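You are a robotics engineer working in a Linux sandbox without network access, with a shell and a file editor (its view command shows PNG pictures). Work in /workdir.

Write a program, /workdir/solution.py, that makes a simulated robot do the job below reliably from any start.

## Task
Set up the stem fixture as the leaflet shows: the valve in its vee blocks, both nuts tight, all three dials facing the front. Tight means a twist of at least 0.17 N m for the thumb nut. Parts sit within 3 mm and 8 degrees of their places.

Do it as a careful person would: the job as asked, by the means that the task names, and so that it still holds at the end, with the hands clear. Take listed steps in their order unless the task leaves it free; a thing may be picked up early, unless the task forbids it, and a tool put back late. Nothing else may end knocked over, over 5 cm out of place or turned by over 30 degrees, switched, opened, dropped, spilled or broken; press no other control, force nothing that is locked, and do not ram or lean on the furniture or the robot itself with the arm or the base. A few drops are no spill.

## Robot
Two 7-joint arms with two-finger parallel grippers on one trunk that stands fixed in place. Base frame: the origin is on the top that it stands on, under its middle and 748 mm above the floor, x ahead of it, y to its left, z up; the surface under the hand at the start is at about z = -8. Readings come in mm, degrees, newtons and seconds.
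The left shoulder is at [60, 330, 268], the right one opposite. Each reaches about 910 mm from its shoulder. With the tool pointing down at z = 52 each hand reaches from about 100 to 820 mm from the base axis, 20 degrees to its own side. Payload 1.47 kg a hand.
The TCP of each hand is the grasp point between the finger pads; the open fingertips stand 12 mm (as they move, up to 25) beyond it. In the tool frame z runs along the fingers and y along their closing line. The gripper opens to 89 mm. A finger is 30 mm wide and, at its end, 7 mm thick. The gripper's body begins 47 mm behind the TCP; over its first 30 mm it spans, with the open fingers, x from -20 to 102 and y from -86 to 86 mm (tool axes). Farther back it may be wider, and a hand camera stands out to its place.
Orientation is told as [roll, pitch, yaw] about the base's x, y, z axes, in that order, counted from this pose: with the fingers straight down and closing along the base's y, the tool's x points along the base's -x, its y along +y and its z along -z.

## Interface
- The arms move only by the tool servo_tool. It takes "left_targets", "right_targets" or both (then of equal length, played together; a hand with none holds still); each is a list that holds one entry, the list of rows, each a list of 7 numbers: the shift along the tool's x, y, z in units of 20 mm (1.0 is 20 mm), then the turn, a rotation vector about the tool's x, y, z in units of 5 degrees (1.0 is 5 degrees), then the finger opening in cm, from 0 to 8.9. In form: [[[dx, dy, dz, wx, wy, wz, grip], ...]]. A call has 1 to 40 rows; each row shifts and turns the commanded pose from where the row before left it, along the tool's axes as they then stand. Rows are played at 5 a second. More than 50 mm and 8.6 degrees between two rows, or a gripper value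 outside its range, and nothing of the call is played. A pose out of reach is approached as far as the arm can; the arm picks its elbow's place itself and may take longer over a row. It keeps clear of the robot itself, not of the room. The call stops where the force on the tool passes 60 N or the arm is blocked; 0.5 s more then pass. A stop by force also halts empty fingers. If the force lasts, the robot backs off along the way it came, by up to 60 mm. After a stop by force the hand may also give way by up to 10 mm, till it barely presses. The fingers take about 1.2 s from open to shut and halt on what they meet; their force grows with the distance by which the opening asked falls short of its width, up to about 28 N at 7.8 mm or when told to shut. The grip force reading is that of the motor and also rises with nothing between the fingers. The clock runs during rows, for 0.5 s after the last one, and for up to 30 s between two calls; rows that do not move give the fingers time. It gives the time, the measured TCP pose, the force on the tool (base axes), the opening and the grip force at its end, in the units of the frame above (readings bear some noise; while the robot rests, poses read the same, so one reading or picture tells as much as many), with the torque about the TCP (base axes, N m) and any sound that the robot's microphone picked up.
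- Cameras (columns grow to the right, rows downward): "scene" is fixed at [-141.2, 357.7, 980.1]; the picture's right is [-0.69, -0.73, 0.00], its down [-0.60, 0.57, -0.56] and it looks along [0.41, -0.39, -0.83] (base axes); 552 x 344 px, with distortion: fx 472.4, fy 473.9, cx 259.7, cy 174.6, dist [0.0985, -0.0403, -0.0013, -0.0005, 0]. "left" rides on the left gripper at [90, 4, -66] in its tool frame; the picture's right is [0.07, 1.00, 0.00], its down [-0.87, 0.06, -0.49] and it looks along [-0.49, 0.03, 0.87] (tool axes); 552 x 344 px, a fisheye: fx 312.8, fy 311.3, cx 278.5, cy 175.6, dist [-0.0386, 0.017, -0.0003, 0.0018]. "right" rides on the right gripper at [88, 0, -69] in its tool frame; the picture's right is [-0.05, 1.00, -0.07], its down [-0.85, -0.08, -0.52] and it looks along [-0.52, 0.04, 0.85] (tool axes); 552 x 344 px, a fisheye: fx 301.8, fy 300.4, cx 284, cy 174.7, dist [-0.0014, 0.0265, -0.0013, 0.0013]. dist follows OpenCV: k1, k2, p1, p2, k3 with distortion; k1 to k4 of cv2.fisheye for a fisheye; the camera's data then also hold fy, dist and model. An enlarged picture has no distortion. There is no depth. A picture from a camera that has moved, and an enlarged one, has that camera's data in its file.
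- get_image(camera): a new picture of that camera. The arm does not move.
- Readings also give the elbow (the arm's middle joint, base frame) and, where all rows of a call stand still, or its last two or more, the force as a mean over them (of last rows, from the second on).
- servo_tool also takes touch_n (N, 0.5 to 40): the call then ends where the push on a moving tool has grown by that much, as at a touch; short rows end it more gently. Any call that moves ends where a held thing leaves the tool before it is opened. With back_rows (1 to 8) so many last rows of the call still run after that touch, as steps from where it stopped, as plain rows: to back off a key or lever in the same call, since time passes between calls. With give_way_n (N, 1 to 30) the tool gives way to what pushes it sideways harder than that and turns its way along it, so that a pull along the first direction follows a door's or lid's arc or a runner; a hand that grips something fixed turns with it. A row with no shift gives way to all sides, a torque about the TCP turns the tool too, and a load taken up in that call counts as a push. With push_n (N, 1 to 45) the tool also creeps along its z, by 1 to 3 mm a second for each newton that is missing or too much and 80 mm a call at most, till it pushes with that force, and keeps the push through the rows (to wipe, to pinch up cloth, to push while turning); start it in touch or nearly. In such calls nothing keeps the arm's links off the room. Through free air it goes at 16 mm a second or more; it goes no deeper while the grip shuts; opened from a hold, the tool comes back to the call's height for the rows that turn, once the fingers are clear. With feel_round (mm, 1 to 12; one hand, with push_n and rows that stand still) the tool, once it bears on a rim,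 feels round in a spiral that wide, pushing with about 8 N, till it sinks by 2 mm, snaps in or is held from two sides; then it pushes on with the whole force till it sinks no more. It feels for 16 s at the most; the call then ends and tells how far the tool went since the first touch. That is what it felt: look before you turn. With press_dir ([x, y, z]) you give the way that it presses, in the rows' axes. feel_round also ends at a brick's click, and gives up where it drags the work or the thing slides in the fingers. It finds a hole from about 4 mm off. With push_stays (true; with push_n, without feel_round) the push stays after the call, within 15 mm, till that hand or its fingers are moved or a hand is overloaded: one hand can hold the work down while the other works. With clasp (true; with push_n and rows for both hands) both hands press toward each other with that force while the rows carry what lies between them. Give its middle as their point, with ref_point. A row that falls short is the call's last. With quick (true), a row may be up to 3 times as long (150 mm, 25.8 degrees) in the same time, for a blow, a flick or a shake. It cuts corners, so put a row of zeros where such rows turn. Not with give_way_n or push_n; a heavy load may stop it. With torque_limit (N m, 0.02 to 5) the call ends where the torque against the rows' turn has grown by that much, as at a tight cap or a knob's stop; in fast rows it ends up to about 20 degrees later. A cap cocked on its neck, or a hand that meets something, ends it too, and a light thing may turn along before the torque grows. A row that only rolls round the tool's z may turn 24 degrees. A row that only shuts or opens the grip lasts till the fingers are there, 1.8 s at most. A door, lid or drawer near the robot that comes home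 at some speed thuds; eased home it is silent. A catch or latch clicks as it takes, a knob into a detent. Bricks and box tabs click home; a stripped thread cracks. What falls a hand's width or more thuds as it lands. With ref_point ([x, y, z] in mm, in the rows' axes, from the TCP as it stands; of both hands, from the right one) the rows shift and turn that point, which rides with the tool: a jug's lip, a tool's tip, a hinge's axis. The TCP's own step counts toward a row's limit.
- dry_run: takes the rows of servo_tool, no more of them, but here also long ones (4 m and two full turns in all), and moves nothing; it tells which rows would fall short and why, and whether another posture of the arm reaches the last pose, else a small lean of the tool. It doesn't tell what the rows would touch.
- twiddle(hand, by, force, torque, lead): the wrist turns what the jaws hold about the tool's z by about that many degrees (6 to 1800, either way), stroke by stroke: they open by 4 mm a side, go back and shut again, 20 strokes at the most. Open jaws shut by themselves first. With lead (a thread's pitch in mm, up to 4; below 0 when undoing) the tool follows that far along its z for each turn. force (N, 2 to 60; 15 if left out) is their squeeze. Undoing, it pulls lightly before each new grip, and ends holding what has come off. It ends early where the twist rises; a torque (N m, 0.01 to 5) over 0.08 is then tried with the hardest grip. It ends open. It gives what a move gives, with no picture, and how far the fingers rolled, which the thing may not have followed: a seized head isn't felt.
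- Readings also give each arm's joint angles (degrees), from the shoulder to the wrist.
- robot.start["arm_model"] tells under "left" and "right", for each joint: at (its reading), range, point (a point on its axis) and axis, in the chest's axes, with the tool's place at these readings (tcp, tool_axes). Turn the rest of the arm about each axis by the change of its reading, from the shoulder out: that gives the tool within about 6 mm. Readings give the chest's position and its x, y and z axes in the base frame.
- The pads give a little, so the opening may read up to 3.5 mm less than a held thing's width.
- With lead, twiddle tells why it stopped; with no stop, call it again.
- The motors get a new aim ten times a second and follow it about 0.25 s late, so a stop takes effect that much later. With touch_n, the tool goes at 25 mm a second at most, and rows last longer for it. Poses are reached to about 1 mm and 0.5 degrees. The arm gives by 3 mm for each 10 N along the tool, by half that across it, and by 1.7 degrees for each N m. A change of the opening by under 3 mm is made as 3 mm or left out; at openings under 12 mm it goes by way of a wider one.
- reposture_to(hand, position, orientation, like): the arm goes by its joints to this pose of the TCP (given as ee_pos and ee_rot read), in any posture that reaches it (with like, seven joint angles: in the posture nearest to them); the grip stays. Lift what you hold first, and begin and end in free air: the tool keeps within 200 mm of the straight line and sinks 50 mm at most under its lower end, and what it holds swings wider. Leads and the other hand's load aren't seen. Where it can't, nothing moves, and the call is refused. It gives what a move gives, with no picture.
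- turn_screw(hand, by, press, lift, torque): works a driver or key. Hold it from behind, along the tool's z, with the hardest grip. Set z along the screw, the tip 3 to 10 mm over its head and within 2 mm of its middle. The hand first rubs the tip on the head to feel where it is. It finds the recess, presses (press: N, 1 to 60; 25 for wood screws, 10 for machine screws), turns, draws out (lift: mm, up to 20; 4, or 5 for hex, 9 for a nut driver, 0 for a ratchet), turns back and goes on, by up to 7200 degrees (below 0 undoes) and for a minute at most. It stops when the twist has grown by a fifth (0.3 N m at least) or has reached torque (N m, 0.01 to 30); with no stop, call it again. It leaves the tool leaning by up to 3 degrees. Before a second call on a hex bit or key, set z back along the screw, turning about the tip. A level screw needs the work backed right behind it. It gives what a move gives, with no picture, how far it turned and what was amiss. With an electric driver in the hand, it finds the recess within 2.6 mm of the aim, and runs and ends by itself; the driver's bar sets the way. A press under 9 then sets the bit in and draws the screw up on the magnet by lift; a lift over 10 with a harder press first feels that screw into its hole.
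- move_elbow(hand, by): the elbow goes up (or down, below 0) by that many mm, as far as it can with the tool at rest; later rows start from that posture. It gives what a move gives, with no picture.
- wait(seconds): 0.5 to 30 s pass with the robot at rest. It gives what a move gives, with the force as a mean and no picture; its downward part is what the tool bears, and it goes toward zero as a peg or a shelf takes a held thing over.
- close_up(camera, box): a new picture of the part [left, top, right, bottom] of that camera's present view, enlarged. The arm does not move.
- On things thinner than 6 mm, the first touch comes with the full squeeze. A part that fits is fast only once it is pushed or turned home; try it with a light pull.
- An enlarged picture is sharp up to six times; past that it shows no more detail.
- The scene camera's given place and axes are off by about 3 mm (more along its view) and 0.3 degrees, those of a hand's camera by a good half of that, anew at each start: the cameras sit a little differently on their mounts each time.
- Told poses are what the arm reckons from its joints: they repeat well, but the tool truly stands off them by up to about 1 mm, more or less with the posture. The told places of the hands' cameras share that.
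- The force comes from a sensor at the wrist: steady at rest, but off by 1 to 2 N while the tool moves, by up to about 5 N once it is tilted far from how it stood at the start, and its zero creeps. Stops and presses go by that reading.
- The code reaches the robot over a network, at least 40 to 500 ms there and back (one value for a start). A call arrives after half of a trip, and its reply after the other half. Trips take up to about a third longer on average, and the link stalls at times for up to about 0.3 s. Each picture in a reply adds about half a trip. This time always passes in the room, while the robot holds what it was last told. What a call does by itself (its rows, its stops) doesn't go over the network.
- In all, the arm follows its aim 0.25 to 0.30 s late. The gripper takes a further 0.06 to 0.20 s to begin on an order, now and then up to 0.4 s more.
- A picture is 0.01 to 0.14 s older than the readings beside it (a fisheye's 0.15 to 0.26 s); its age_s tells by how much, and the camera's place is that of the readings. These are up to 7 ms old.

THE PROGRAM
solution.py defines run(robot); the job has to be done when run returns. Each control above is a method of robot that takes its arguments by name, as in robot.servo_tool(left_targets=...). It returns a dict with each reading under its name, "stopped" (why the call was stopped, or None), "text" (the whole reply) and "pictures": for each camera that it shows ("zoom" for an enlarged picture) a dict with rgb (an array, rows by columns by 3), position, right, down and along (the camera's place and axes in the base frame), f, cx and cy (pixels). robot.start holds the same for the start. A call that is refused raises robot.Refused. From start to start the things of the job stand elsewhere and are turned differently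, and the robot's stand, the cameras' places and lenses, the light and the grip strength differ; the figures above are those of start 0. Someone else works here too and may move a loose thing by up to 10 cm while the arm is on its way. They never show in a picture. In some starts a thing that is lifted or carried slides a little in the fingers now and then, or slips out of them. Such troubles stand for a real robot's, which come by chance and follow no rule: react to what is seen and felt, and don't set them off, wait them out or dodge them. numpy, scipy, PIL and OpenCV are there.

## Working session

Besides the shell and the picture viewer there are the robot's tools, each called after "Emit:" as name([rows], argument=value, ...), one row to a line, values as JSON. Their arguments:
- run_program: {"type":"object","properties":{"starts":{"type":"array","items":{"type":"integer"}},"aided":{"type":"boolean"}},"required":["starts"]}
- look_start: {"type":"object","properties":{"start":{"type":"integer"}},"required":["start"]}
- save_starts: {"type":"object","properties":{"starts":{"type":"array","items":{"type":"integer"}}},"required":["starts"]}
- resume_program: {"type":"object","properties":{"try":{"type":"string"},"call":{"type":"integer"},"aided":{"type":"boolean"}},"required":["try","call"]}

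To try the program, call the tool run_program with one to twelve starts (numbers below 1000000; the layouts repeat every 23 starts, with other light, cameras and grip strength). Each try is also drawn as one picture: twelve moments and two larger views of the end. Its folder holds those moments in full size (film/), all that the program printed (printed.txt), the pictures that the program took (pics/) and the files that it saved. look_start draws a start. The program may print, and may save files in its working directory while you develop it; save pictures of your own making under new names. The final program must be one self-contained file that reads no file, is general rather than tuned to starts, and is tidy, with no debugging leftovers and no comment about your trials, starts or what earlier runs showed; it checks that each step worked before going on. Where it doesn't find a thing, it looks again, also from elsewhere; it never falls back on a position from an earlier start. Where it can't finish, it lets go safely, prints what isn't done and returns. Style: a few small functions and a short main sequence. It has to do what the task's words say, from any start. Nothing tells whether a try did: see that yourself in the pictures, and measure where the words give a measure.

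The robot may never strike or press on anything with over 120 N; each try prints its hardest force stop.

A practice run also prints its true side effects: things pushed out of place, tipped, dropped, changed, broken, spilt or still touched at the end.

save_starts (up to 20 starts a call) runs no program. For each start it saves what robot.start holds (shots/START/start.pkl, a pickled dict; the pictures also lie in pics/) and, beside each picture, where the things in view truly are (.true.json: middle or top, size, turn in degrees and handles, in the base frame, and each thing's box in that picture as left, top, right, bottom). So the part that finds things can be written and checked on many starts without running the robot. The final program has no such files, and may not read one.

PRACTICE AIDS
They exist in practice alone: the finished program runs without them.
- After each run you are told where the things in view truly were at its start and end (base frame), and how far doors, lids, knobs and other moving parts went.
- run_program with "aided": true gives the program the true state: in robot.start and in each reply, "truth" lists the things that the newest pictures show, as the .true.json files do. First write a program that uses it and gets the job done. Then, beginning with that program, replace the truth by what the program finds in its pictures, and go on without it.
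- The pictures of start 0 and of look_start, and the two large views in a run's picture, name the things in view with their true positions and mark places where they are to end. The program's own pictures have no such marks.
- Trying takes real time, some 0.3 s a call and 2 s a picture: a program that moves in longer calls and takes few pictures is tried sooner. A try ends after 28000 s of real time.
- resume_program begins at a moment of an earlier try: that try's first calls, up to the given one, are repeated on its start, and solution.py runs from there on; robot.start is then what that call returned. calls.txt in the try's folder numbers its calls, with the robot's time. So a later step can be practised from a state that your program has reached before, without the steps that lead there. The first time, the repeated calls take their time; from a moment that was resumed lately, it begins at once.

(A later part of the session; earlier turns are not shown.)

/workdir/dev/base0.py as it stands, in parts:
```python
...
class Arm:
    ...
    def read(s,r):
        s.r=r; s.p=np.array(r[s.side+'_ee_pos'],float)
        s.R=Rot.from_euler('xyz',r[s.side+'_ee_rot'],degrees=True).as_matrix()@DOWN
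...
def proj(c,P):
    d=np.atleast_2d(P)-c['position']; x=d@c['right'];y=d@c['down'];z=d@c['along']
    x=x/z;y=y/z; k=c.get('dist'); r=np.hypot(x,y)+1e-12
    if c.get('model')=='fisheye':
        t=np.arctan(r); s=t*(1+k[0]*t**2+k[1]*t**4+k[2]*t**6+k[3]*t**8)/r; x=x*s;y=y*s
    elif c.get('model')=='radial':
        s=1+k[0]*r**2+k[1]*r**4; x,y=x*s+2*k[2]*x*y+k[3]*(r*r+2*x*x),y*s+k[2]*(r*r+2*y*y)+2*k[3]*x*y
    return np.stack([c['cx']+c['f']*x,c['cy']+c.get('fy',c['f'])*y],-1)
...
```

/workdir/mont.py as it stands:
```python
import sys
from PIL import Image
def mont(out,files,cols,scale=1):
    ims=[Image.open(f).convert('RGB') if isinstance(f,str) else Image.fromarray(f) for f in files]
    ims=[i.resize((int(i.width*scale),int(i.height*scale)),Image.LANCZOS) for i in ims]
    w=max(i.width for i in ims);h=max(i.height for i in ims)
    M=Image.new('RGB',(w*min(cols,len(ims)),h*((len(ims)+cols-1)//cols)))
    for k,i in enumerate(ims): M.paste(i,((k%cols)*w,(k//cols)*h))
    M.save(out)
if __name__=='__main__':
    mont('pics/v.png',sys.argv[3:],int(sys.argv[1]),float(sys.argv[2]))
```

View /workdir/pics/v.png

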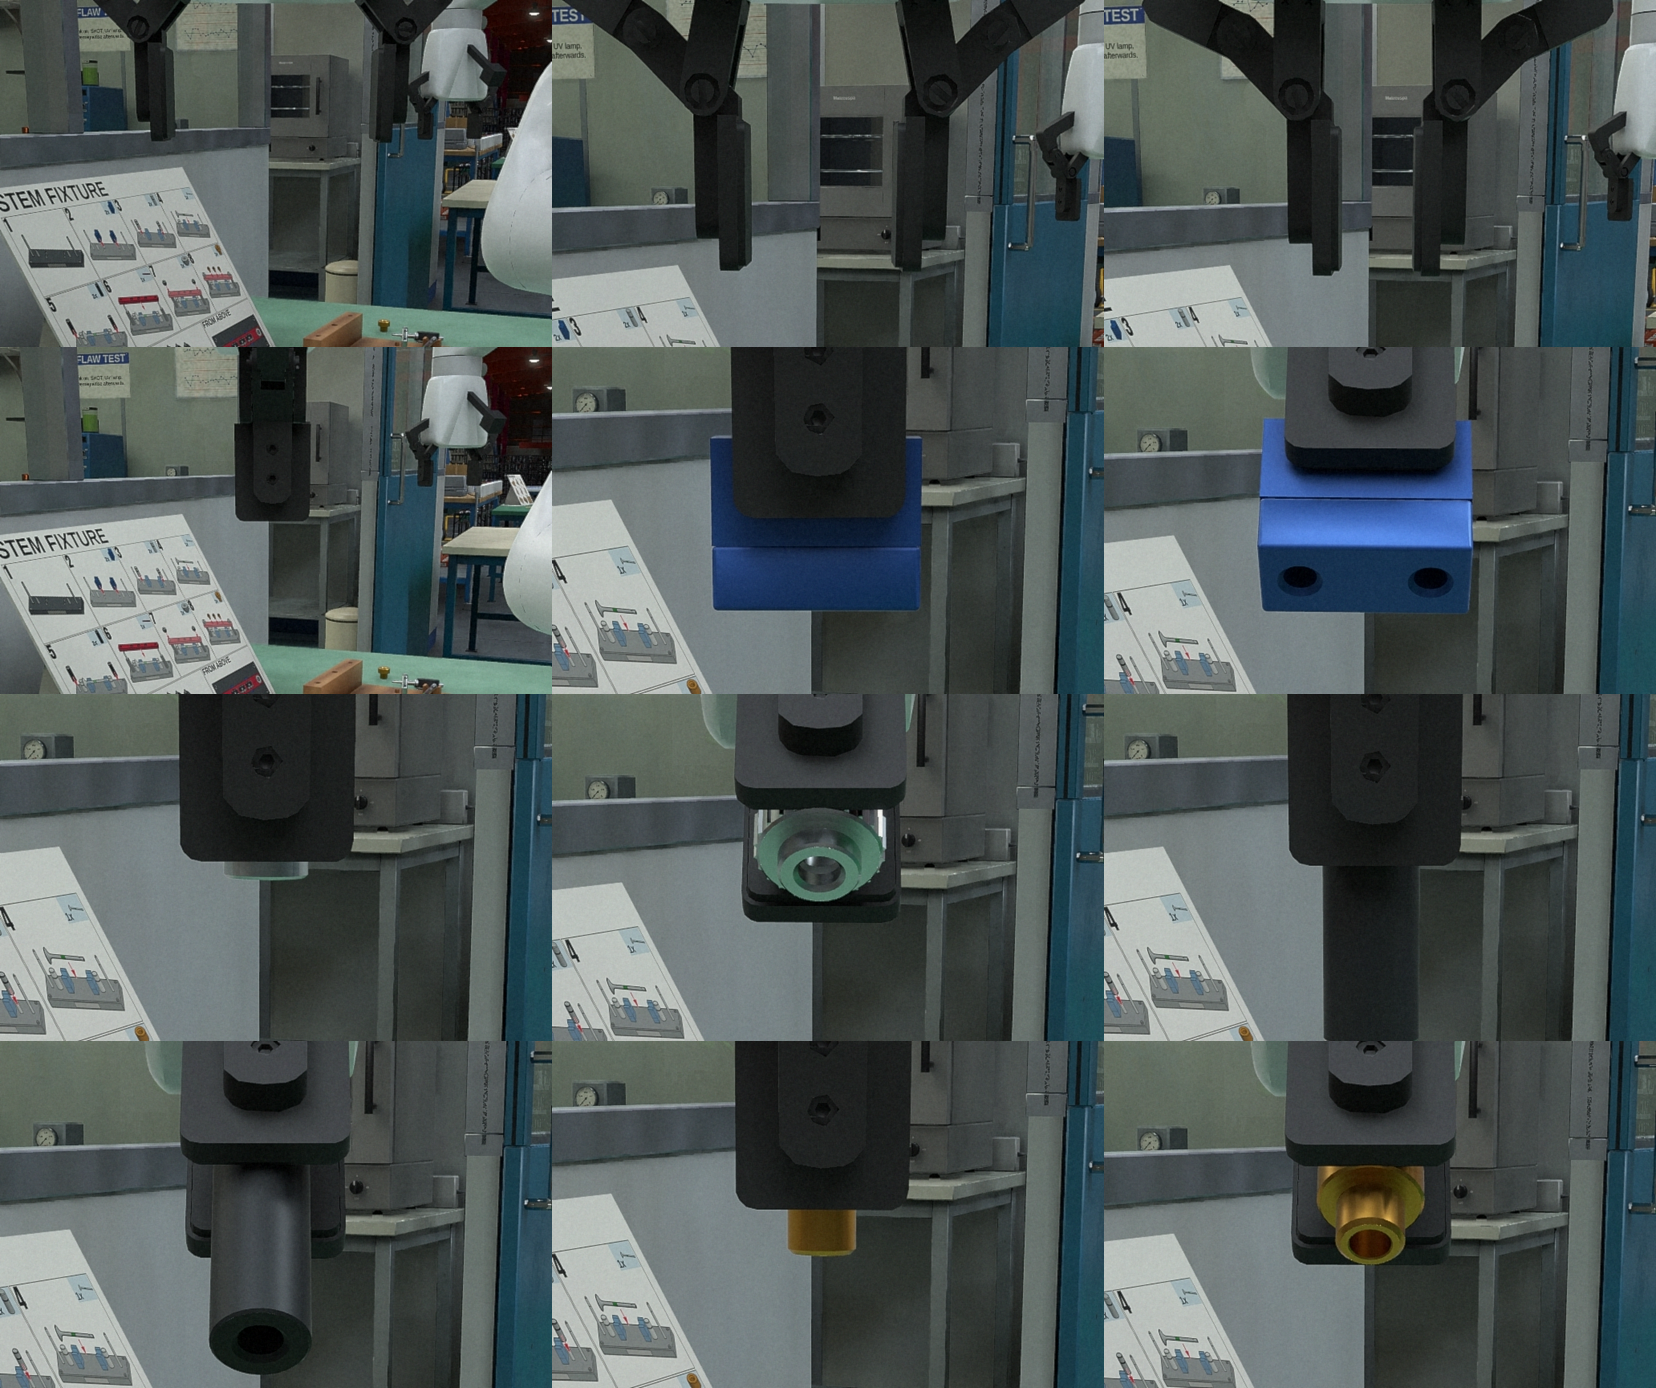

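View /workdir/pics/v2.png

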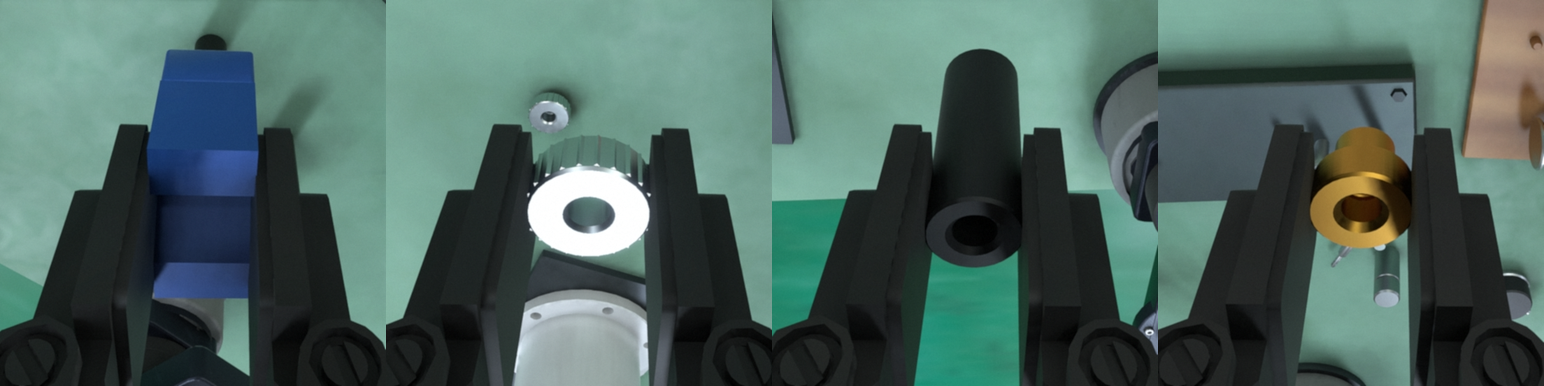

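```bash
cd /workdir; mkdir -p src; cat > t2.py <<'E'
# triangulate the plate's pin tops with hand-eye offsets
import pickle,sys,numpy as np,cv2
sys.path.insert(0,'dev')
from base0 import *
from scipy.optimize import least_squares
np.set_printoptions(precision=2,suppress=True,linewidth=200)
S=[s for s in pickle.load(open('runs/005_start0/shots.pkl','rb')) if s['tag']=='plate']
def ray(c,u,v):
    d=c['along']+c['right']*(u-c['cx'])/c['f']+c['down']*(v-c['cy'])/c['f']; return d
def onz(c,u,v,z): d=ray(c,u,v); return c['position']+d*(z-c['position'][2])/d[2]
pts={'studR':(0,133,368,2.4),'stopR':(0,294,257,2.9),'vRf':(0,368,197,1.4),'vRb':(0,380,264,1.4),'vLf':(1,609-496,275,1.4),'vLb':(1,611-496,341,1.4),'stopL':(1,726-496,313,2.9),'studL':(1,875-496,385,2.4)}
G=[]
for s in S:
    g=cv2.GaussianBlur(s['rgb'].astype(np.float32).mean(2),(0,0),.7); G.append(np.log(g+20))
a=np.linspace(0,2*np.pi,24,endpoint=False); ring=np.c_[np.cos(a),np.sin(a),0*a]
def sc(i,P,r):
    o=[]
    for rr in (r-.35,r+.35):
        uv=proj(S[i],(P[:,None]+ring*rr).reshape(-1,3)).reshape(len(P),-1,2).astype(np.float32)
        o.append(cv2.remap(G[i],uv,None,cv2.INTER_LINEAR))
    return np.clip(o[0]-o[1],-.3,.3).mean(1)
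obs=[];X=[]
for j,(k,(i,u,v,r)) in enumerate(pts.items()):
    P=np.array([onz(S[i],u/.9,v/.9,z) for z in np.arange(5,95,.3)])
    tot=sum(sc(m,P,r) for m in range(i,8,2)); p=P[tot.argmax()]; X.append(p)
    g=np.mgrid[-2.5:2.5:.05,-2.5:2.5:.05].reshape(2,-1).T
    for m in range(i,14,2):
        Q=p+np.c_[g*(1 if m<8 else 1.6),0*g[:,0]]
        s=sc(m,Q,r); obs.append((m,j,proj(S[m],Q[s.argmax()])[0],s.max()))
def res(x):
    P=x[:24].reshape(8,3); o=[]
    for m,j,uv,w in obs:
        c=dict(S[m]); e=x[24:30] if m<8 else x[30:36]; C=np.c_[c['right'],c['down'],c['along']]
        c['position']=c['position']+C@e[:3]+(0 if m<8 else x[36:39]); C=C@Rot.from_rotvec(np.radians(e[3:])).as_matrix(); c['right'],c['down'],c['along']=C.T
        o+=list(proj(c,P[j])[0]-uv)
    return np.r_[o,x[24:]/np.array([1.5,1.5,1.5,.2,.2,.2]*2+[1,1,1])]
f=least_squares(res,np.r_[np.ravel(X),np.zeros(15)],loss='soft_l1')
print(f.x[24:],np.sqrt((f.fun**2).mean()),np.abs(f.fun).max()); P=f.x[:24].reshape(8,3)
c=(P[0]+P[7])/2;u=P[0]-P[7];u[2]=0;u/=np.linalg.norm(u);v=np.cross([0,0,1],u);print(c,np.degrees(np.arctan2(u[1],u[0])))
loc=lambda p:np.array([(p-c)@u,(p-c)@v,p[2]])
for k,p in zip(pts,P): print(k,loc(p))
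for nm,i,uu,vv,z in (('cornerFR',0,88,111,6),('cornerBR',0,162,358,6),('FL',1,854-496,141,6),('BL',1,826-496,387,6),('FRlow',0,103,91,-8),('bolt',0,123,137,9),('bolt',0,181,337,9),('bolt',1,825-496,174,9),('label',0,357,75,4),('label',0,360,65,-5),('label',1,598-496,157,4)): print(nm,loc(onz(S[i],uu/.9,vv/.9,z)))
print(f.fun[:len(obs)*2].reshape(8,7,2).transpose(1,0,2).reshape(7,-1).round(1))
E
python3 t2.py;  python3 -c "
import pickle;from mont import mont
S=pickle.load(open('runs/005_start0/shots.pkl','rb'))
mont('pics/v.png',[S[i]['rgb'] for i in (9,11,13,15,17,25,27,29,31)],3,1)
"
```

```text
[-0.4   0.5   0.47 -0.14  0.1   0.14 -1.01 -1.66 -0.53  0.03  0.12 -0.01  0.31  0.8   0.24] 2.3796474202975486 13.271257723755696
[318.83 -55.63  86.36] -88.17579115896494
studR [105.22   0.    85.59]
stopR [67.56 -0.37 34.48]
vRf [ 42.85 -12.29  20.6 ]
vRb [42.85 12.02 20.54]
vLf [-43.1  -12.27  20.63]
vLb [-43.09  12.05  20.6 ]
stopL [-79.44   0.13  30.4 ]
studL [-105.22    0.     87.12]
cornerFR [125.95 -45.95   6.  ]
cornerBR [126.66  45.5    6.  ]
FL [-126.19  -45.74    6.  ]
BL [-126.41   45.98    6.  ]
FRlow [124.55 -47.65  -8.  ]
bolt [116.71 -37.59   9.  ]
bolt [116.94  36.03   9.  ]
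bolt [-116.41  -36.73    9.  ]
label [ 42.17 -48.08   4.  ]
label [ 41.62 -48.52  -5.  ]
label [-42.47 -48.37   4.  ]
[[ -0.3  -0.7   2.5   0.7   0.    0.4   0.4   0.    0.1  -0.4   0.3  -0.5  -2.9  -0.2  -0.1   0.6]
 [-12.1   5.9   0.9  -0.3   0.6   0.    1.3   0.2   0.1   0.2   0.1  -0.1   0.5   2.6  -1.5  -0.6]
 [ -0.7  -3.5   4.3  -0.5  -0.1   0.3  -0.2   0.4   0.1   0.3  -0.3   0.5  -5.2  -1.   -0.3   0.8]
 [  3.7   3.6   2.   -4.4  -0.3  -0.6  -0.4  -0.3  -0.1  -0.4  -0.1  -0.3  -0.6   2.5  -0.   -0.9]
 [-10.5  13.3   1.3  -0.7  -0.1  -0.5  -0.1  -0.4   0.1   0.4  -0.4   0.4  -3.8  -0.6   0.    0.9]
 [ -5.5  -0.7   1.6   3.2   0.7   0.3   0.7  -0.    0.1   0.3   0.1   0.2   1.7   2.1   0.5  -1. ]
 [ -2.   -0.1   4.   -0.5  -0.3  -0.2  -0.   -0.1  -0.1  -0.4   0.2  -0.3  -0.3   0.6  -0.3  -2.1]]
```

View /workdir/pics/v.png

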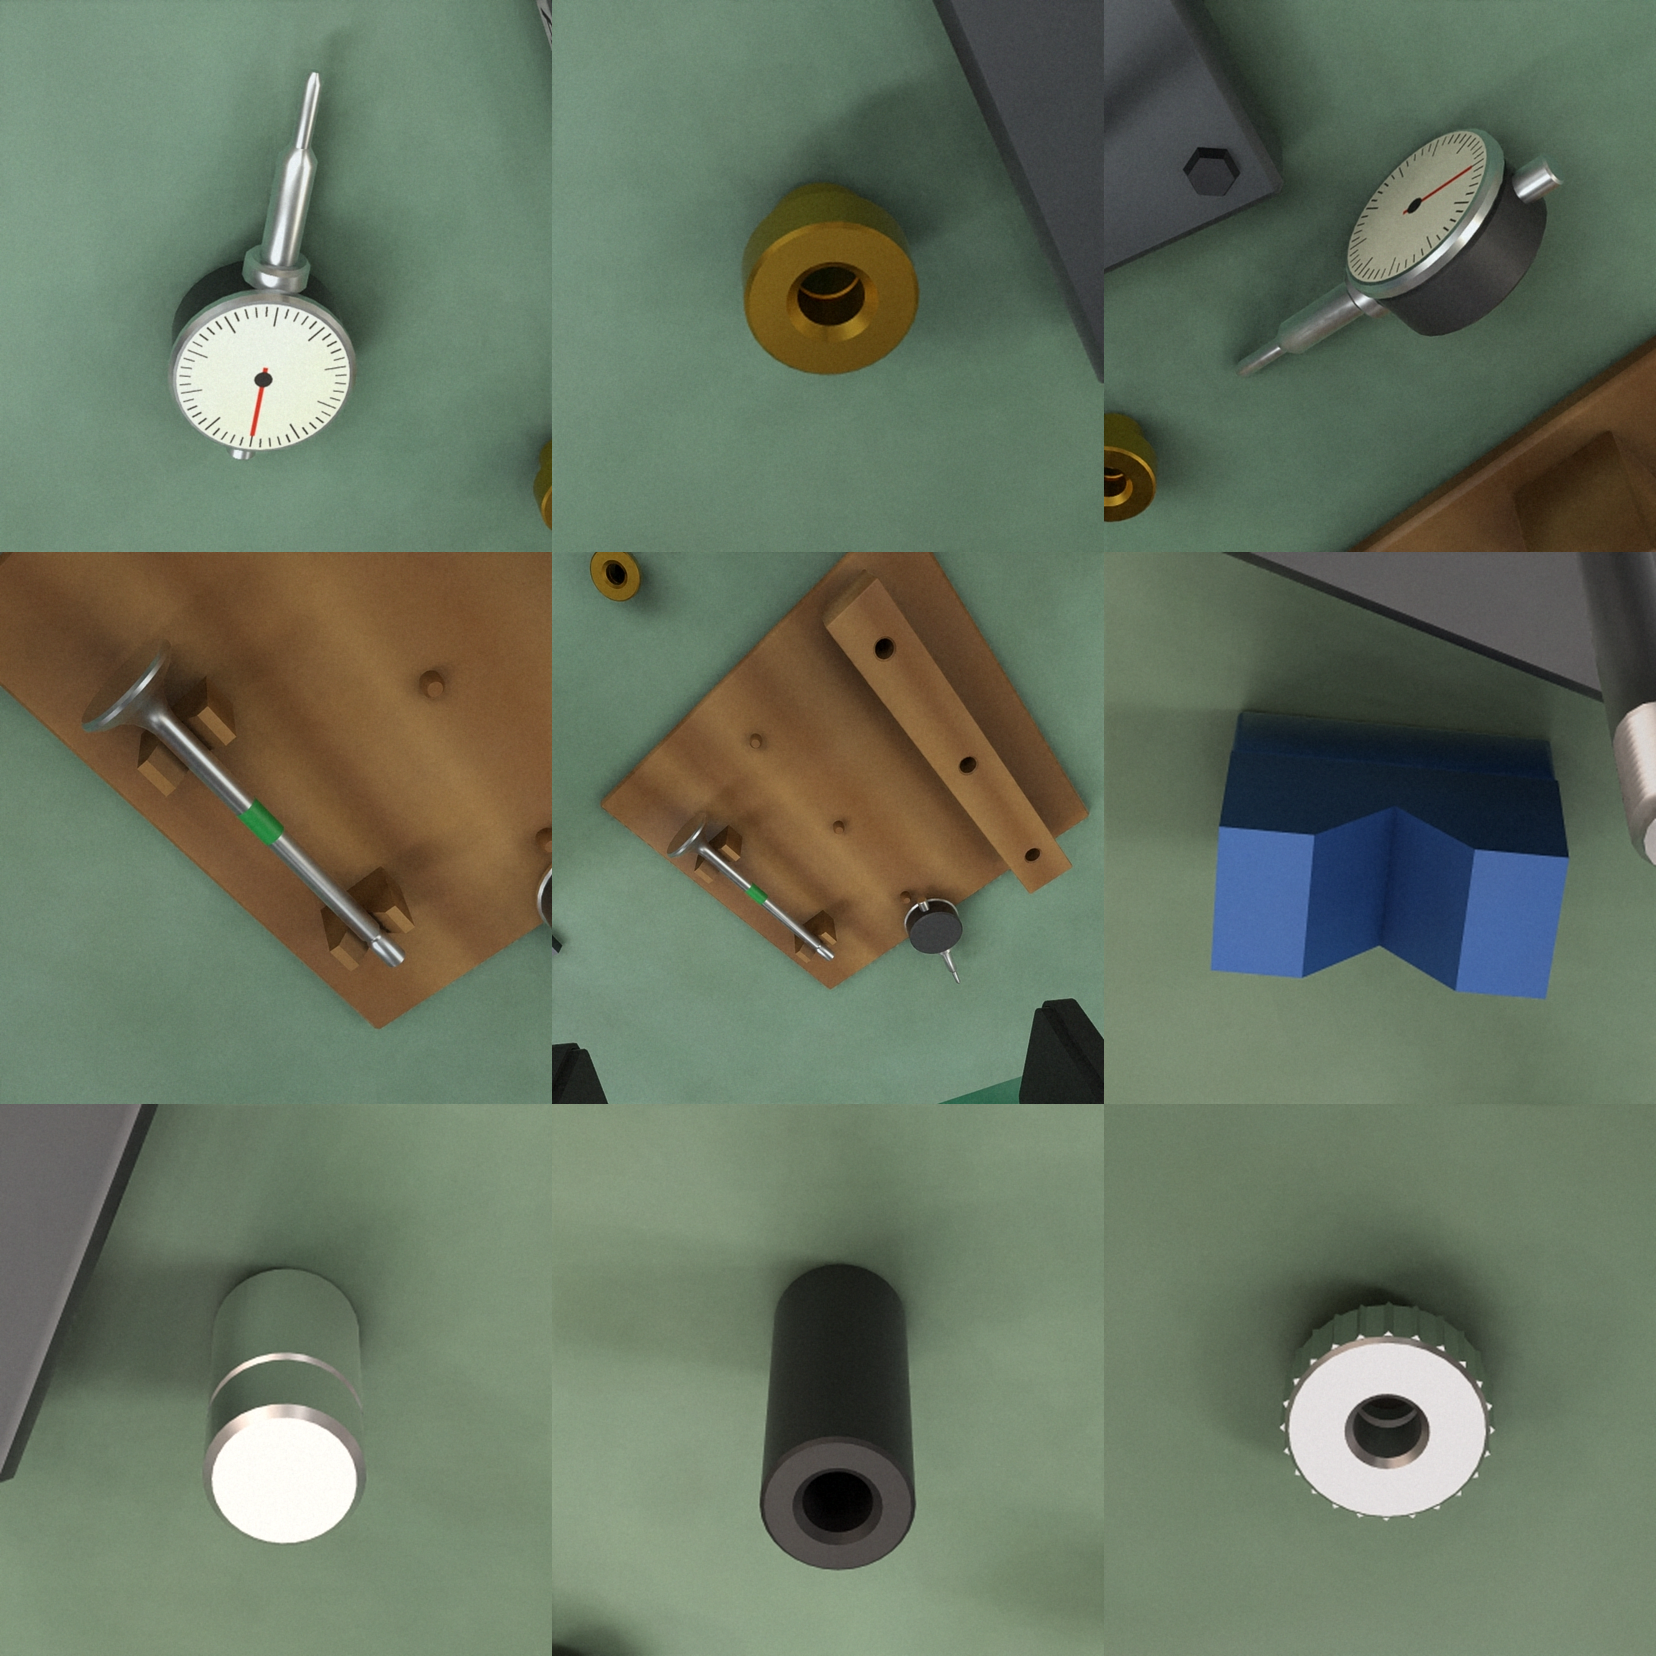

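```bash
cd /workdir; cat > src/a_geom.py <<'E'
"""Sets up the stem fixture: finds the parts with the hand cameras and fits them in the leaflet's order.

Lengths are in mm and angles in degrees; a pose is a 4 x 4 matrix in the base frame.
"""
from dataclasses import dataclass
from functools import cached_property, lru_cache
from itertools import product

import cv2
import numpy as np
from numpy.lib.stride_tricks import sliding_window_view
from numpy.linalg import inv, norm
from scipy.spatial import ConvexHull
from scipy.spatial.transform import Rotation

# ---------------------------------------------------------------- poses

X, Y, Z = np.eye(3)


def shift(x, y, z):
    pose = np.eye(4)
    pose[:3, 3] = x, y, z
    return pose


def turn(vector):
    pose = np.eye(4)
    pose[:3, :3] = cv2.Rodrigues(np.radians(np.asarray(vector, float)))[0]
    return pose


def nudge(step):
    """The pose that shifts by step[:3] and turns by the rotation vector step[3:6]."""
    return shift(*step[:3]) @ turn(step[3:6])


def moved_to(pose, point):
    return shift(*(point - pose[:3, 3])) @ pose


def apply(pose, points):
    return np.asarray(points) @ pose[:3, :3].T + pose[:3, 3]


def rotation_vector(pose):
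    return Rotation.from_matrix(pose[..., :3, :3]).as_rotvec(degrees=True)


def unit(vector):
    return vector / (norm(vector, axis=-1, keepdims=True) + 1e-12)


def angle(a, b):
    return np.degrees(np.arccos(np.clip((unit(a) * unit(b)).sum(-1), -1, 1)))


def bearing(vector):
    return np.degrees(np.arctan2(vector[..., 1], vector[..., 0]))


def distance(a, b):
    return norm(a[:3, 3] - b[:3, 3])


def swing(a, b):
    """The least turn that takes direction a to direction b."""
    return turn(unit(np.cross(a, b)) * angle(a, b))


def spins(count, span=360):
    return np.array([turn(Z * span * k / count) for k in range(count)])


# ---------------------------------------------------------------- shapes

def box(xs, ys, zs):
    return np.array(list(product(xs, ys, zs)), float)


def lathe(profile, pose=np.eye(4), sides=32):
    """Corners of a solid turned about z from (radius, height) pairs."""
    a = np.linspace(0, 2 * np.pi, sides, endpoint=False)
    return apply(pose, np.vstack([np.c_[r * np.cos(a), r * np.sin(a), np.full(sides, h)] for r, h in profile]))


def surface_samples(hull, pitch):
    """Points spread evenly over a convex hull, each with its outward normal."""
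    corners = hull.points[hull.simplices]
    areas = norm(np.cross(corners[:, 1] - corners[:, 0], corners[:, 2] - corners[:, 0]), axis=1) / 2
    random = np.random.default_rng(0)
    faces = random.choice(len(areas), int(5 * hull.area / pitch ** 2) + 1, p=areas / areas.sum())
    points = np.einsum('nk,nkd->nd', random.dirichlet([1, 1, 1], len(faces)), corners[faces])
    kept = np.unique(np.round(points / pitch), axis=0, return_index=True)[1]
    return np.c_[points, hull.equations[faces, :3]][kept]


def edge_samples(a, b, normals, pitch):
    """Rows of (point, tangent, the normals of both faces) along the edge from a to b."""
    count = int(np.ceil(norm(b - a) / pitch))
    return [[a + (b - a) * (k + .5) / count, (b - a) / count, *normals] for k in range(count)]


def hull_edges(hull, pitch):
    samples = []
    for face, others in enumerate(hull.neighbors):
        for corner, other in enumerate(others):
            normals = hull.equations[[face, other], :3]
            if face < other and normals[0] @ normals[1] < .9999:
                samples += edge_samples(*hull.points[np.delete(hull.simplices[face], corner)], normals, pitch)
    return np.array(samples)


def loop_edges(loop, pitch):
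    normal = unit(np.cross(loop[1] - loop[0], loop[2] - loop[1]))
    sides = zip(loop, np.roll(loop, -1, 0))
    return np.array([row for a, b in sides for row in edge_samples(a, b, [normal, normal], pitch)])


class Shape:
    """Convex solids, each of one tone, with marks (rims of holes, labels) as loops on their faces."""

    def __init__(self, solids, marks=(), scale=1.):
        self.tones = [tone for tone, _ in solids]
        self.solids = [corners * scale for _, corners in solids]
        self.corners = np.vstack(self.solids)
        self.middle = (self.corners.min(0) + self.corners.max(0)) / 2
        self.radius = norm(self.corners - self.middle, axis=1).max()
        self.hulls = [ConvexHull(corners) for corners in self.solids]
        self.planes = [np.unique(hull.equations.round(5), axis=0) for hull in self.hulls]
        self.marks = [loop * scale for loop in marks]

    def outside(self, points, but=None):
        """How far points lie outside the solids (a lower bound)."""
        gaps = [(points @ p[:, :3].T + p[:, 3]).max(1) for k, p in enumerate(self.planes) if k != but]
        return np.min(gaps, 0) if gaps else np.ones(len(points))

    @cached_property
    def edges(self):
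        rows = [hull_edges(hull, self.radius / 18) for hull in self.hulls]
        rows = np.vstack([r[self.outside(r[:, 0], but=k) > .05] for k, r in enumerate(rows)])
        creased = angle(rows[:, 2], rows[:, 3]) > 35
        rows = np.vstack([rows] + [loop_edges(loop, self.radius / 18) for loop in self.marks])
        return *rows.transpose(1, 0, 2).copy(), np.r_[creased, np.ones(len(rows) - len(creased), bool)]

    @cached_property
    def patches(self):
        """A few rows of (point, normal, number of the solid) on the outer surface."""
        pitch = np.sqrt(sum(hull.area for hull in self.hulls) / 160)
        rows = [surface_samples(hull, pitch) for hull in self.hulls]
        return np.vstack([np.insert(r, 6, k, 1)[self.outside(r[:, :3], but=k) > .05] for k, r in enumerate(rows)])

    @cached_property
    def skin(self):
        pitch = 1.5 if self.radius < 160 else 3
        return np.vstack([self.corners] + [surface_samples(hull, pitch)[:, :3] for hull in self.hulls])

    def hides(self, points, eye):
        hidden = np.zeros(len(points), bool)
        for planes in self.planes:
            near = points @ planes[:, :3].T + planes[:, 3] + .2
            far = planes[:, :3] @ eye + planes[:, 3] + .2
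            cut = near / (near - far + 1e-9)
            hidden |= np.where(near > far, cut, 0).max(1, initial=0) < np.where(near > far, 1, cut).min(1, initial=1)
        return hidden

    def outline(self, eye):
        """Points and tangents of the edges that an eye sees."""
        points, tangents, left, right, creased = self.edges
        front = [np.einsum('nd,nd->n', eye - points, normals) > 0 for normals in (left, right)]
        drawn = np.flatnonzero((front[0] != front[1]) | (creased & front[0]))
        drawn = drawn[~self.hides(points[drawn], eye)]
        return points[drawn], tangents[drawn]


E
cat > src/c_vision.py <<'E'
# ---------------------------------------------------------------- pictures

class View:
    """A picture without distortion, its camera's pose, and the things that may hide others in it."""

    def __init__(self, image, pose, focal, centre, screens=(), side=None):
        self.image, self.pose, self.focal, self.centre = image, pose, focal, np.array(centre)
        self.screens, self.side = list(screens), side
        self.eye = pose[:3, 3]

    def project(self, points):
        local = (points - self.eye) @ self.pose[:3, :3]
        return self.centre + self.focal * local[..., :2] / np.maximum(local[..., 2:], 1)

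    def ray(self, pixel):
        return unit(self.pose[:3, :3] @ np.r_[(pixel - self.centre) / self.focal, 1])

    def at_height(self, pixel, height):
        ray = self.ray(pixel)
        return self.eye + ray * (height - self.eye[2]) / min(ray[2], -.05)

    def shows(self, points, border=3):
        pixels = self.project(points)
        shown = ((pixels > border) & (pixels < np.array(self.image.shape[1::-1]) - 1 - border)).all(1)
        shown &= sample(self.image, pixels)[:, 3] > .99
        for screen in self.screens:
            back = inv(screen.pose)
            shown &= ~screen.shape.hides(apply(back, points), apply(back, self.eye))
        return shown

    def crop(self, point, radius, size):
        """The picture that the camera would give if aimed at a ball, size pixels across."""
        pose = moved_to(swing(self.pose[:3, 2], point - self.eye) @ self.pose, self.eye)
        focal, centre = size / 2 * norm(point - self.eye) / radius, [(size - 1) / 2] * 2
        old, new = (np.array([[f, 0, c[0]], [0, f, c[1]], [0, 0, 1]])
                    for f, c in ((self.focal, self.centre), (focal, centre)))
        warp = new @ pose[:3, :3].T @ self.pose[:3, :3] @ inv(old)
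        smooth = cv2.GaussianBlur(self.image, (0, 0), max(.3, .45 * self.focal / focal))
        return View(cv2.warpPerspective(smooth, warp, (size, size)), pose, focal, centre, self.screens, self.side)

    @cached_property
    def slopes(self):
        """Edge strength as a vector at twice the angle of the edge's normal."""
        logs = cv2.GaussianBlur(np.log(self.image[..., :3] + .15), (0, 0), .6)
        dx, dy = (cv2.Scharr(logs, -1, *d) / 32 for d in ((1, 0), (0, 1)))
        field = np.dstack([(dx * dx - dy * dy).mean(2), 2 * (dx * dy).mean(2)])
        field *= cv2.erode(self.image[..., 3], np.ones((5, 5)))[..., None] > .99
        return field / np.sqrt(norm(field, axis=2, keepdims=True) + 1e-12)


def sample(image, pixels):
    flat = np.float32(pixels).reshape(len(pixels), -1, 2) if len(pixels) else np.zeros((1, 1, 2), np.float32)
    values = cv2.remap(image, flat, None, cv2.INTER_LINEAR)
    return values[:len(pixels)].reshape(pixels.shape[:-1] + image.shape[2:])


def drawing(shape, pose, view):
    """Where a shape's edges fall in a view: (own points, pixels, unit normals, lengths in pixels)."""
    points, tangents = shape.outline(apply(inv(pose), view.eye))
    shown = view.shows(apply(pose, points))
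    points, tangents = points[shown], tangents[shown]
    pixels = view.project(apply(pose, points))
    along = view.project(apply(pose, points + tangents)) - pixels
    return points, pixels, unit(along)[:, ::-1] * [1, -1], norm(along, axis=1)


def doubled(normals):
    return np.c_[normals[:, 0] ** 2 - normals[:, 1] ** 2, 2 * normals.prod(1)]


def nearest_edges(view, pixels, normals, reach):
    """For each drawn point: the offset along its normal to a like edge in the picture, and its clearness."""
    steps = np.arange(-reach - 1, reach + 2.)
    slopes = sample(view.slopes, pixels[:, None] + steps[:, None] * normals[:, None])
    strength = np.maximum(np.einsum('nkd,nd->nk', slopes, doubled(normals)), 0)
    before, here, after = strength[:, :-2], strength[:, 1:-1], strength[:, 2:]
    clear = here ** 2 / (here ** 2 + FAINT_EDGE ** 2) * (here / (norm(slopes[:, 1:-1], axis=2) + 1e-9)) ** 3
    clear *= (here >= before) & (here >= after)
    offsets = steps[1:-1] + np.clip((after - before) / (4 * here - 2 * before - 2 * after + 1e-9), -.5, .5)
    best = np.arange(len(pixels)), (clear * here ** .25 * np.exp(-(offsets / reach) ** 2)).argmax(1)
    return offsets[best], clear[best]


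FAINT_EDGE = .02


def adjust(shape, pose_in, spreads, views, reaches):
    """Finds the numbers x (about 0, with these spreads) that lay the edges of pose_in(x, view) on the views."""
    x, spreads = np.zeros(len(spreads)), np.array(spreads, float)
    for reach in reaches:
        rows, gaps, weights = [], [], []
        for view in views:
            points, pixels, normals, lengths = drawing(shape, pose_in(x * spreads, view), view)
            offsets, clear = nearest_edges(view, pixels, normals, reach)
            varied = [view.project(apply(pose_in((x + d) * spreads, view), points)) for d in .01 * np.eye(len(x))]
            rows.append(((varied - pixels) * normals).sum(2).T / .01)
            gaps.append(offsets)
            weights.append(clear * np.minimum(lengths, 4) / (2 * reach ** 2))
        rows, gaps, weights, step = np.vstack(rows), np.hstack(gaps), np.hstack(weights), 0 * x
        for softness in (1, .5, .3, .3):
            weighted = rows.T * weights / (1 + ((gaps - rows @ step) / (softness * reach)) ** 2) ** 2
            step = np.linalg.solve(weighted @ rows + np.eye(len(x)), weighted @ gaps - x)
        x = x + step
    return x * spreads


def edge_match(shape, pose, view):
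    """The share of a shape's edges that the view shows where they should be."""
    _, pixels, normals, lengths = drawing(shape, pose, view)
    offsets, clear = nearest_edges(view, pixels, normals, 2)
    return (clear * np.exp(-(offsets / 1.5) ** 2)) @ lengths / (lengths.sum() + 10)


E
cat > dev/util.py <<'E'
import glob,pickle,sys,numpy as np
np.set_printoptions(precision=2,suppress=True,linewidth=200)
sys.path.insert(0,'/workdir')
from mont import mont
for _f in sorted(glob.glob('/workdir/src/*.py')): exec(compile(open(_f).read(),_f,'exec'))
def raw_view(s,e=None):
    T=np.eye(4);T[:3]=np.c_[s['right'],s['down'],s['along'],s['position']]
    T[:3,:3]=Rotation.from_matrix(T[:3,:3]).as_matrix()
    if e is not None: T=T@nudge(e)
    return View(np.dstack([s['rgb']/140,np.ones(s['rgb'].shape[:2])]).astype(np.float32),T,s['f'],(s['cx'],s['cy']),side=s.get('cam'))
def overlay(view,items=(),k=1,gain=(140,140,140),text=None):
    im=np.clip(view.image[...,:3]*gain,0,255).astype(np.uint8); im=cv2.resize(im,None,fx=k,fy=k,interpolation=cv2.INTER_CUBIC)
    for sh,T in items:
        _,px,n,l=drawing(sh,T,view); t=n[:,::-1]*[1,-1]*l[:,None]*.22
        for a,b in zip(px-t,px+t): cv2.line(im,tuple(np.int32(((a+.5)*k-.5)*16)),tuple(np.int32(((b+.5)*k-.5)*16)),(255,0,255),1,cv2.LINE_AA,4)
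    if text: cv2.putText(im,text,(3,12),0,.42,(255,255,0),1,cv2.LINE_AA)
    return im
E
cat > t3.py <<'E'
exec(open('dev/util.py').read())
S=pickle.load(open('runs/005_start0/shots.pkl','rb'))
E={'right':[-0.4,0.5,0.47,-0.14,0.1,0.14],'left':[-1.01,-1.66,-0.53,0.03,0.12,-0.01]}
def ring(r,at,n=Z): return lathe([(r,0)],shift(*at)@(swing(Z,n) if n[2]>-.5 else turn(180*X)))
FACE=turn(90*X)  # z -> -y
D={}
D['plate']=(dict(L=126.3,W=45.8,h=15,sx=105.1,sz=94.5,sr=3.7,st=2.3,sc=2,a=67.7,b=79.2,pz=40,pr=3.7,pt=2.7,pc=1,vx=43,vy=12.15,vz=28.6,vr=2.3,vt=1.4,bx=116.7,by=36.3,bz=18.5,br=4.4,lx=42,l0=3,l1=12),
 lambda L,W,h,sx,sz,sr,st,sc,a,b,pz,pr,pt,pc,vx,vy,vz,vr,vt,bx,by,bz,br,lx,l0,l1: Shape([('dark',box([-L,L],[-W,W],[0,h]))]+[('steel',lathe([(sr,h),(sr,sz-sc),(st,sz)],shift(x,0,0),16)) for x in(-sx,sx)]+[('steel',lathe([(pr,h),(pr,pz-pc),(pt,pz)],shift(x,0,0),16)) for x in(-b,a)]+[('steel',lathe([(vr,h),(vr,vz-pc),(vt,vz)],shift(x,y,0),16)) for x in(-vx,vx) for y in(-vy,vy)]+[('dark',lathe([(br,h),(br,bz)],shift(x,y,0)@turn(30*Z),6)) for x in(-bx,bx) for y in(-by,by)],[np.array([[-lx,-W,l0],[lx,-W,l0],[lx,-W,l1],[-lx,-W,l1]])]),
 [([i for i,s in enumerate(S) if s['tag']=='plate'],shift(318.8,-55.6,-8)@turn(-88.2*Z))])
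D['dial']=(dict(R=18.7,f=8.8,b=8.8,z0=5.5,Rb=19.1,Rf=17.9,cap=25.5,cr=2.8,k0=18.3,k1=22.7,kr=6,s1=43,s2=46,sr=3.7,pr=1.8,tip=59.5),
 lambda R,f,b,z0,Rb,Rf,cap,cr,k0,k1,kr,s1,s2,sr,pr,tip: Shape([('dark',lathe([(R,-b),(R,z0)],FACE)),('steel',lathe([(Rb,z0),(Rb,f-1),(Rf,f)],FACE)),('steel',lathe([(cr,18),(cr,cap)],sides=16)),('steel',lathe([(kr,-k0),(kr,-k1)],sides=16)),('steel',lathe([(sr,-k1),(sr,-s1),(pr,-s2)],sides=16)),('steel',lathe([(pr,-s2),(pr,2.5-tip),(.8,-tip)],sides=16))],[ring(1.9,(0,-f,0),-Y)]),
 [([8,9],shift(208,-81,1)@turn(-32*Z)@turn(-90*X)@turn(180*Y)@shift(0,0,17)),([12,13],shift(378,-207,6)@turn(-56*Z)@turn(75*Y)@turn(180*Z)@shift(0,0,17))])
D['bush']=(dict(R=10.3,c=.5,h=10,r0=4,r1=5.5),lambda R,c,h,r0,r1: Shape([('brass',lathe([(R,h),(R,19-c),(R-c,19)])),('brass',lathe([(5.5,0),(6.2,.8),(6.2,h)]))],[ring(r1,19*Z),ring(r0,(19-r1+r0)*Z)]),[([10,11],shift(251,-157,-8))])
D['stop']=(dict(R=9.5,c=1.1,g=25),lambda R,c,g: Shape([('steel',lathe([(R,0),(R,37.3-c),(R-c,37.3)]))],[ring(R,g*Z)]),[([26,27],shift(242,42,-8))])
D['pillar']=(dict(R=9.2,c=.5,r0=4,r1=5.2),lambda R,c,r0,r1: Shape([('dark',lathe([(R,0),(R,49.7-c),(R-c,49.7)]))],[ring(r1,49.7*Z),ring(r0,(49.7-r1+r0)*Z)]),[([28,29],shift(273,158,-8))])
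D['nut']=(dict(R=12,c=.5,h=5,r0=4,r1=5),lambda R,c,h,r0,r1: Shape([('steel',lathe([(R,h),(R-c,14.3)])),('steel',lathe([(7.6,0),(7.6,h)]))],[ring(r1,14.3*Z),ring(r0,(14.3-r1+r0)*Z)]),[([30,31],shift(284,237,-8))])
D['vee']=(dict(t=9.5,w=19.6,v=9.3,b=22.3),lambda t,w,v,b: Shape([('blue',np.array([(x,s*y,z) for x in(-t,t) for y,z in((0,0),(w,0),(w,31.6),(v,31.6),(0,b))])) for s in(-1,1)]),[([24,25],shift(318,98,-8)@turn(-71*Z))])
D['bridge']=(dict(L=118.5,W=15,sx=105.1,p=43,r0=5.2,r1=7.6),lambda L,W,sx,p,r0,r1: Shape([('red',box([-L,L],[-W,W],[0,11.4]))],[ring(r,(x,0,11.4)) for r,x in((r0,-sx),(r0,sx),(r1,-p),(r1,0),(r1,p))]),[([32,33],shift(443,99,-8)@turn(-74*Z))])
D['valve']=(dict(r=3.8,e=63,h=63,h1=60.5,R=16,h2=54,r2=7.5,h3=47,g0=-1,g1=10),lambda r,e,h,h1,R,h2,r2,h3,g0,g1: Shape([('steel',lathe([(r,-e),(r,h3)],sides=16)),('steel',lathe([(r,h3),(r2,h2)],sides=16)),('steel',lathe([(r2,h2),(R,h1),(R,h)]))],[ring(r,g*Z,n) for g in(g0,g1) for n in(Z,-Z)]),[([14,15],None)])
if __name__=='__main__':
  ims=[]
  for nm in sys.argv[2:]:
    d,mk,inst=D[nm]; inst=[[[raw_view(S[i],E[S[i]['cam']]) for i in ids],T] for ids,T in inst]
    if nm=='valve':
        v=inst[0][0][0]; a=v.at_height(np.array([890-496,620-496])/.9,20); b=v.at_height(np.array([607-496,880-496])/.9,20); inst[0][1]=shift(*(a+b)/2)@swing(Z,a-b)
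    if nm=='dial':
        for it,(c,t,zc,zt,up) in zip(inst,(((1163-992,240),(1433-992,276),10,1,True),((1785-1488,308),(1605-1488,117),11,-7,False))):
            v=it[0][0]; a=v.at_height(np.array(c)/.9,zc); b=v.at_height(np.array(t)/.9,zt)
            if up: a[2]=1
            z=unit(a-b); y=-Z if up else -unit(np.cross(Z,z)); T=shift(*a); T[:3,:3]=np.c_[np.cross(y,z),y,z]; it[1]=T
    sp=[5,5,5,8,8,8] if nm in('dial','valve') else [5,5,1,.1,.1,5]
    def fit(sh,reaches):
        out=[]
        for it in inst:
            vs,T=it
            pin=lambda x,v,T=T,vs=vs: shift(*(v.pose[:3,:2]@x[6+2*vs.index(v):8+2*vs.index(v)]))@T@nudge(x)
            x=adjust(sh,pin,sp+[.4]*2*len(vs),vs,reaches); it[1]=T@nudge(x); out+=[(v,pin(x,v)) for v in vs]
        return out
    def score(sh,vt):
        s=0
        for v,T in vt:
            _,px,n,l=drawing(sh,T,v); r=np.maximum((sample(v.slopes,px)*doubled(n)).sum(1),0); s+=(r/(r+.06)-.15)@l
        return s
    vt=fit(mk(**d),[20,12,8,5,3,2])
    for rnd in range(int(sys.argv[1])):
        for k in d:
            c=d[k]+np.arange(-4,5)*(.3,.15,.08)[rnd]; c=c[np.abs(c)>.1]; sc=[]
            for v in c:
                try: sc.append(score(mk(**{**d,k:v}),vt))
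                except Exception: sc.append(-1e9)
            d[k]=round(float(c[np.argmax(sc)]),2)
        vt=fit(mk(**d),[6,4,3,2])
    sh=mk(**d); print(nm,d,[it[1][:3,3] for it in inst],np.array([edge_match(sh,T,v) for v,T in vt]),flush=True)
    ims+=[overlay(v,[(sh,T)]) for v,T in (vt[1::2][:2] if nm!='plate' else vt[:2])]
  mont('pics/v.png',ims,4,.9)
E
time python3 t3.py 0 plate dial bush stop pillar nut vee bridge valve | cut -c1-20,200-
```

```text
plate {'L': 126.3, '2.3, 'vt': 1.4, 'bx': 116.7, 'by': 36.3, 'bz': 18.5, 'br': 4.4, 'lx': 42, 'l0': 3, 'l1': 12} [array([318.64, -55.96,  -7.48])] [0.35 0.3  0.49 0.42 0.46 0.42 0.38 0.39 0.41 0.4  0.42 0.43 0.49 0.5 ]
dial {'R': 18.7, 'f' -95.31,  -0.41]), array([ 393.34, -200.76,    9.34])] [0.56 0.47 0.52 0.42]
bush {'R': 10.3, 'c'
stop {'R': 9.5, 'c':
pillar {'R': 9.2, 'c
nut {'R': 12, 'c': 0
vee {'t': 9.5, 'w': 
bridge {'L': 118.5, 
valve {'r': 3.8, 'e'
real	0m3.463s
user	0m3.782s
sys	0m0.192s
```

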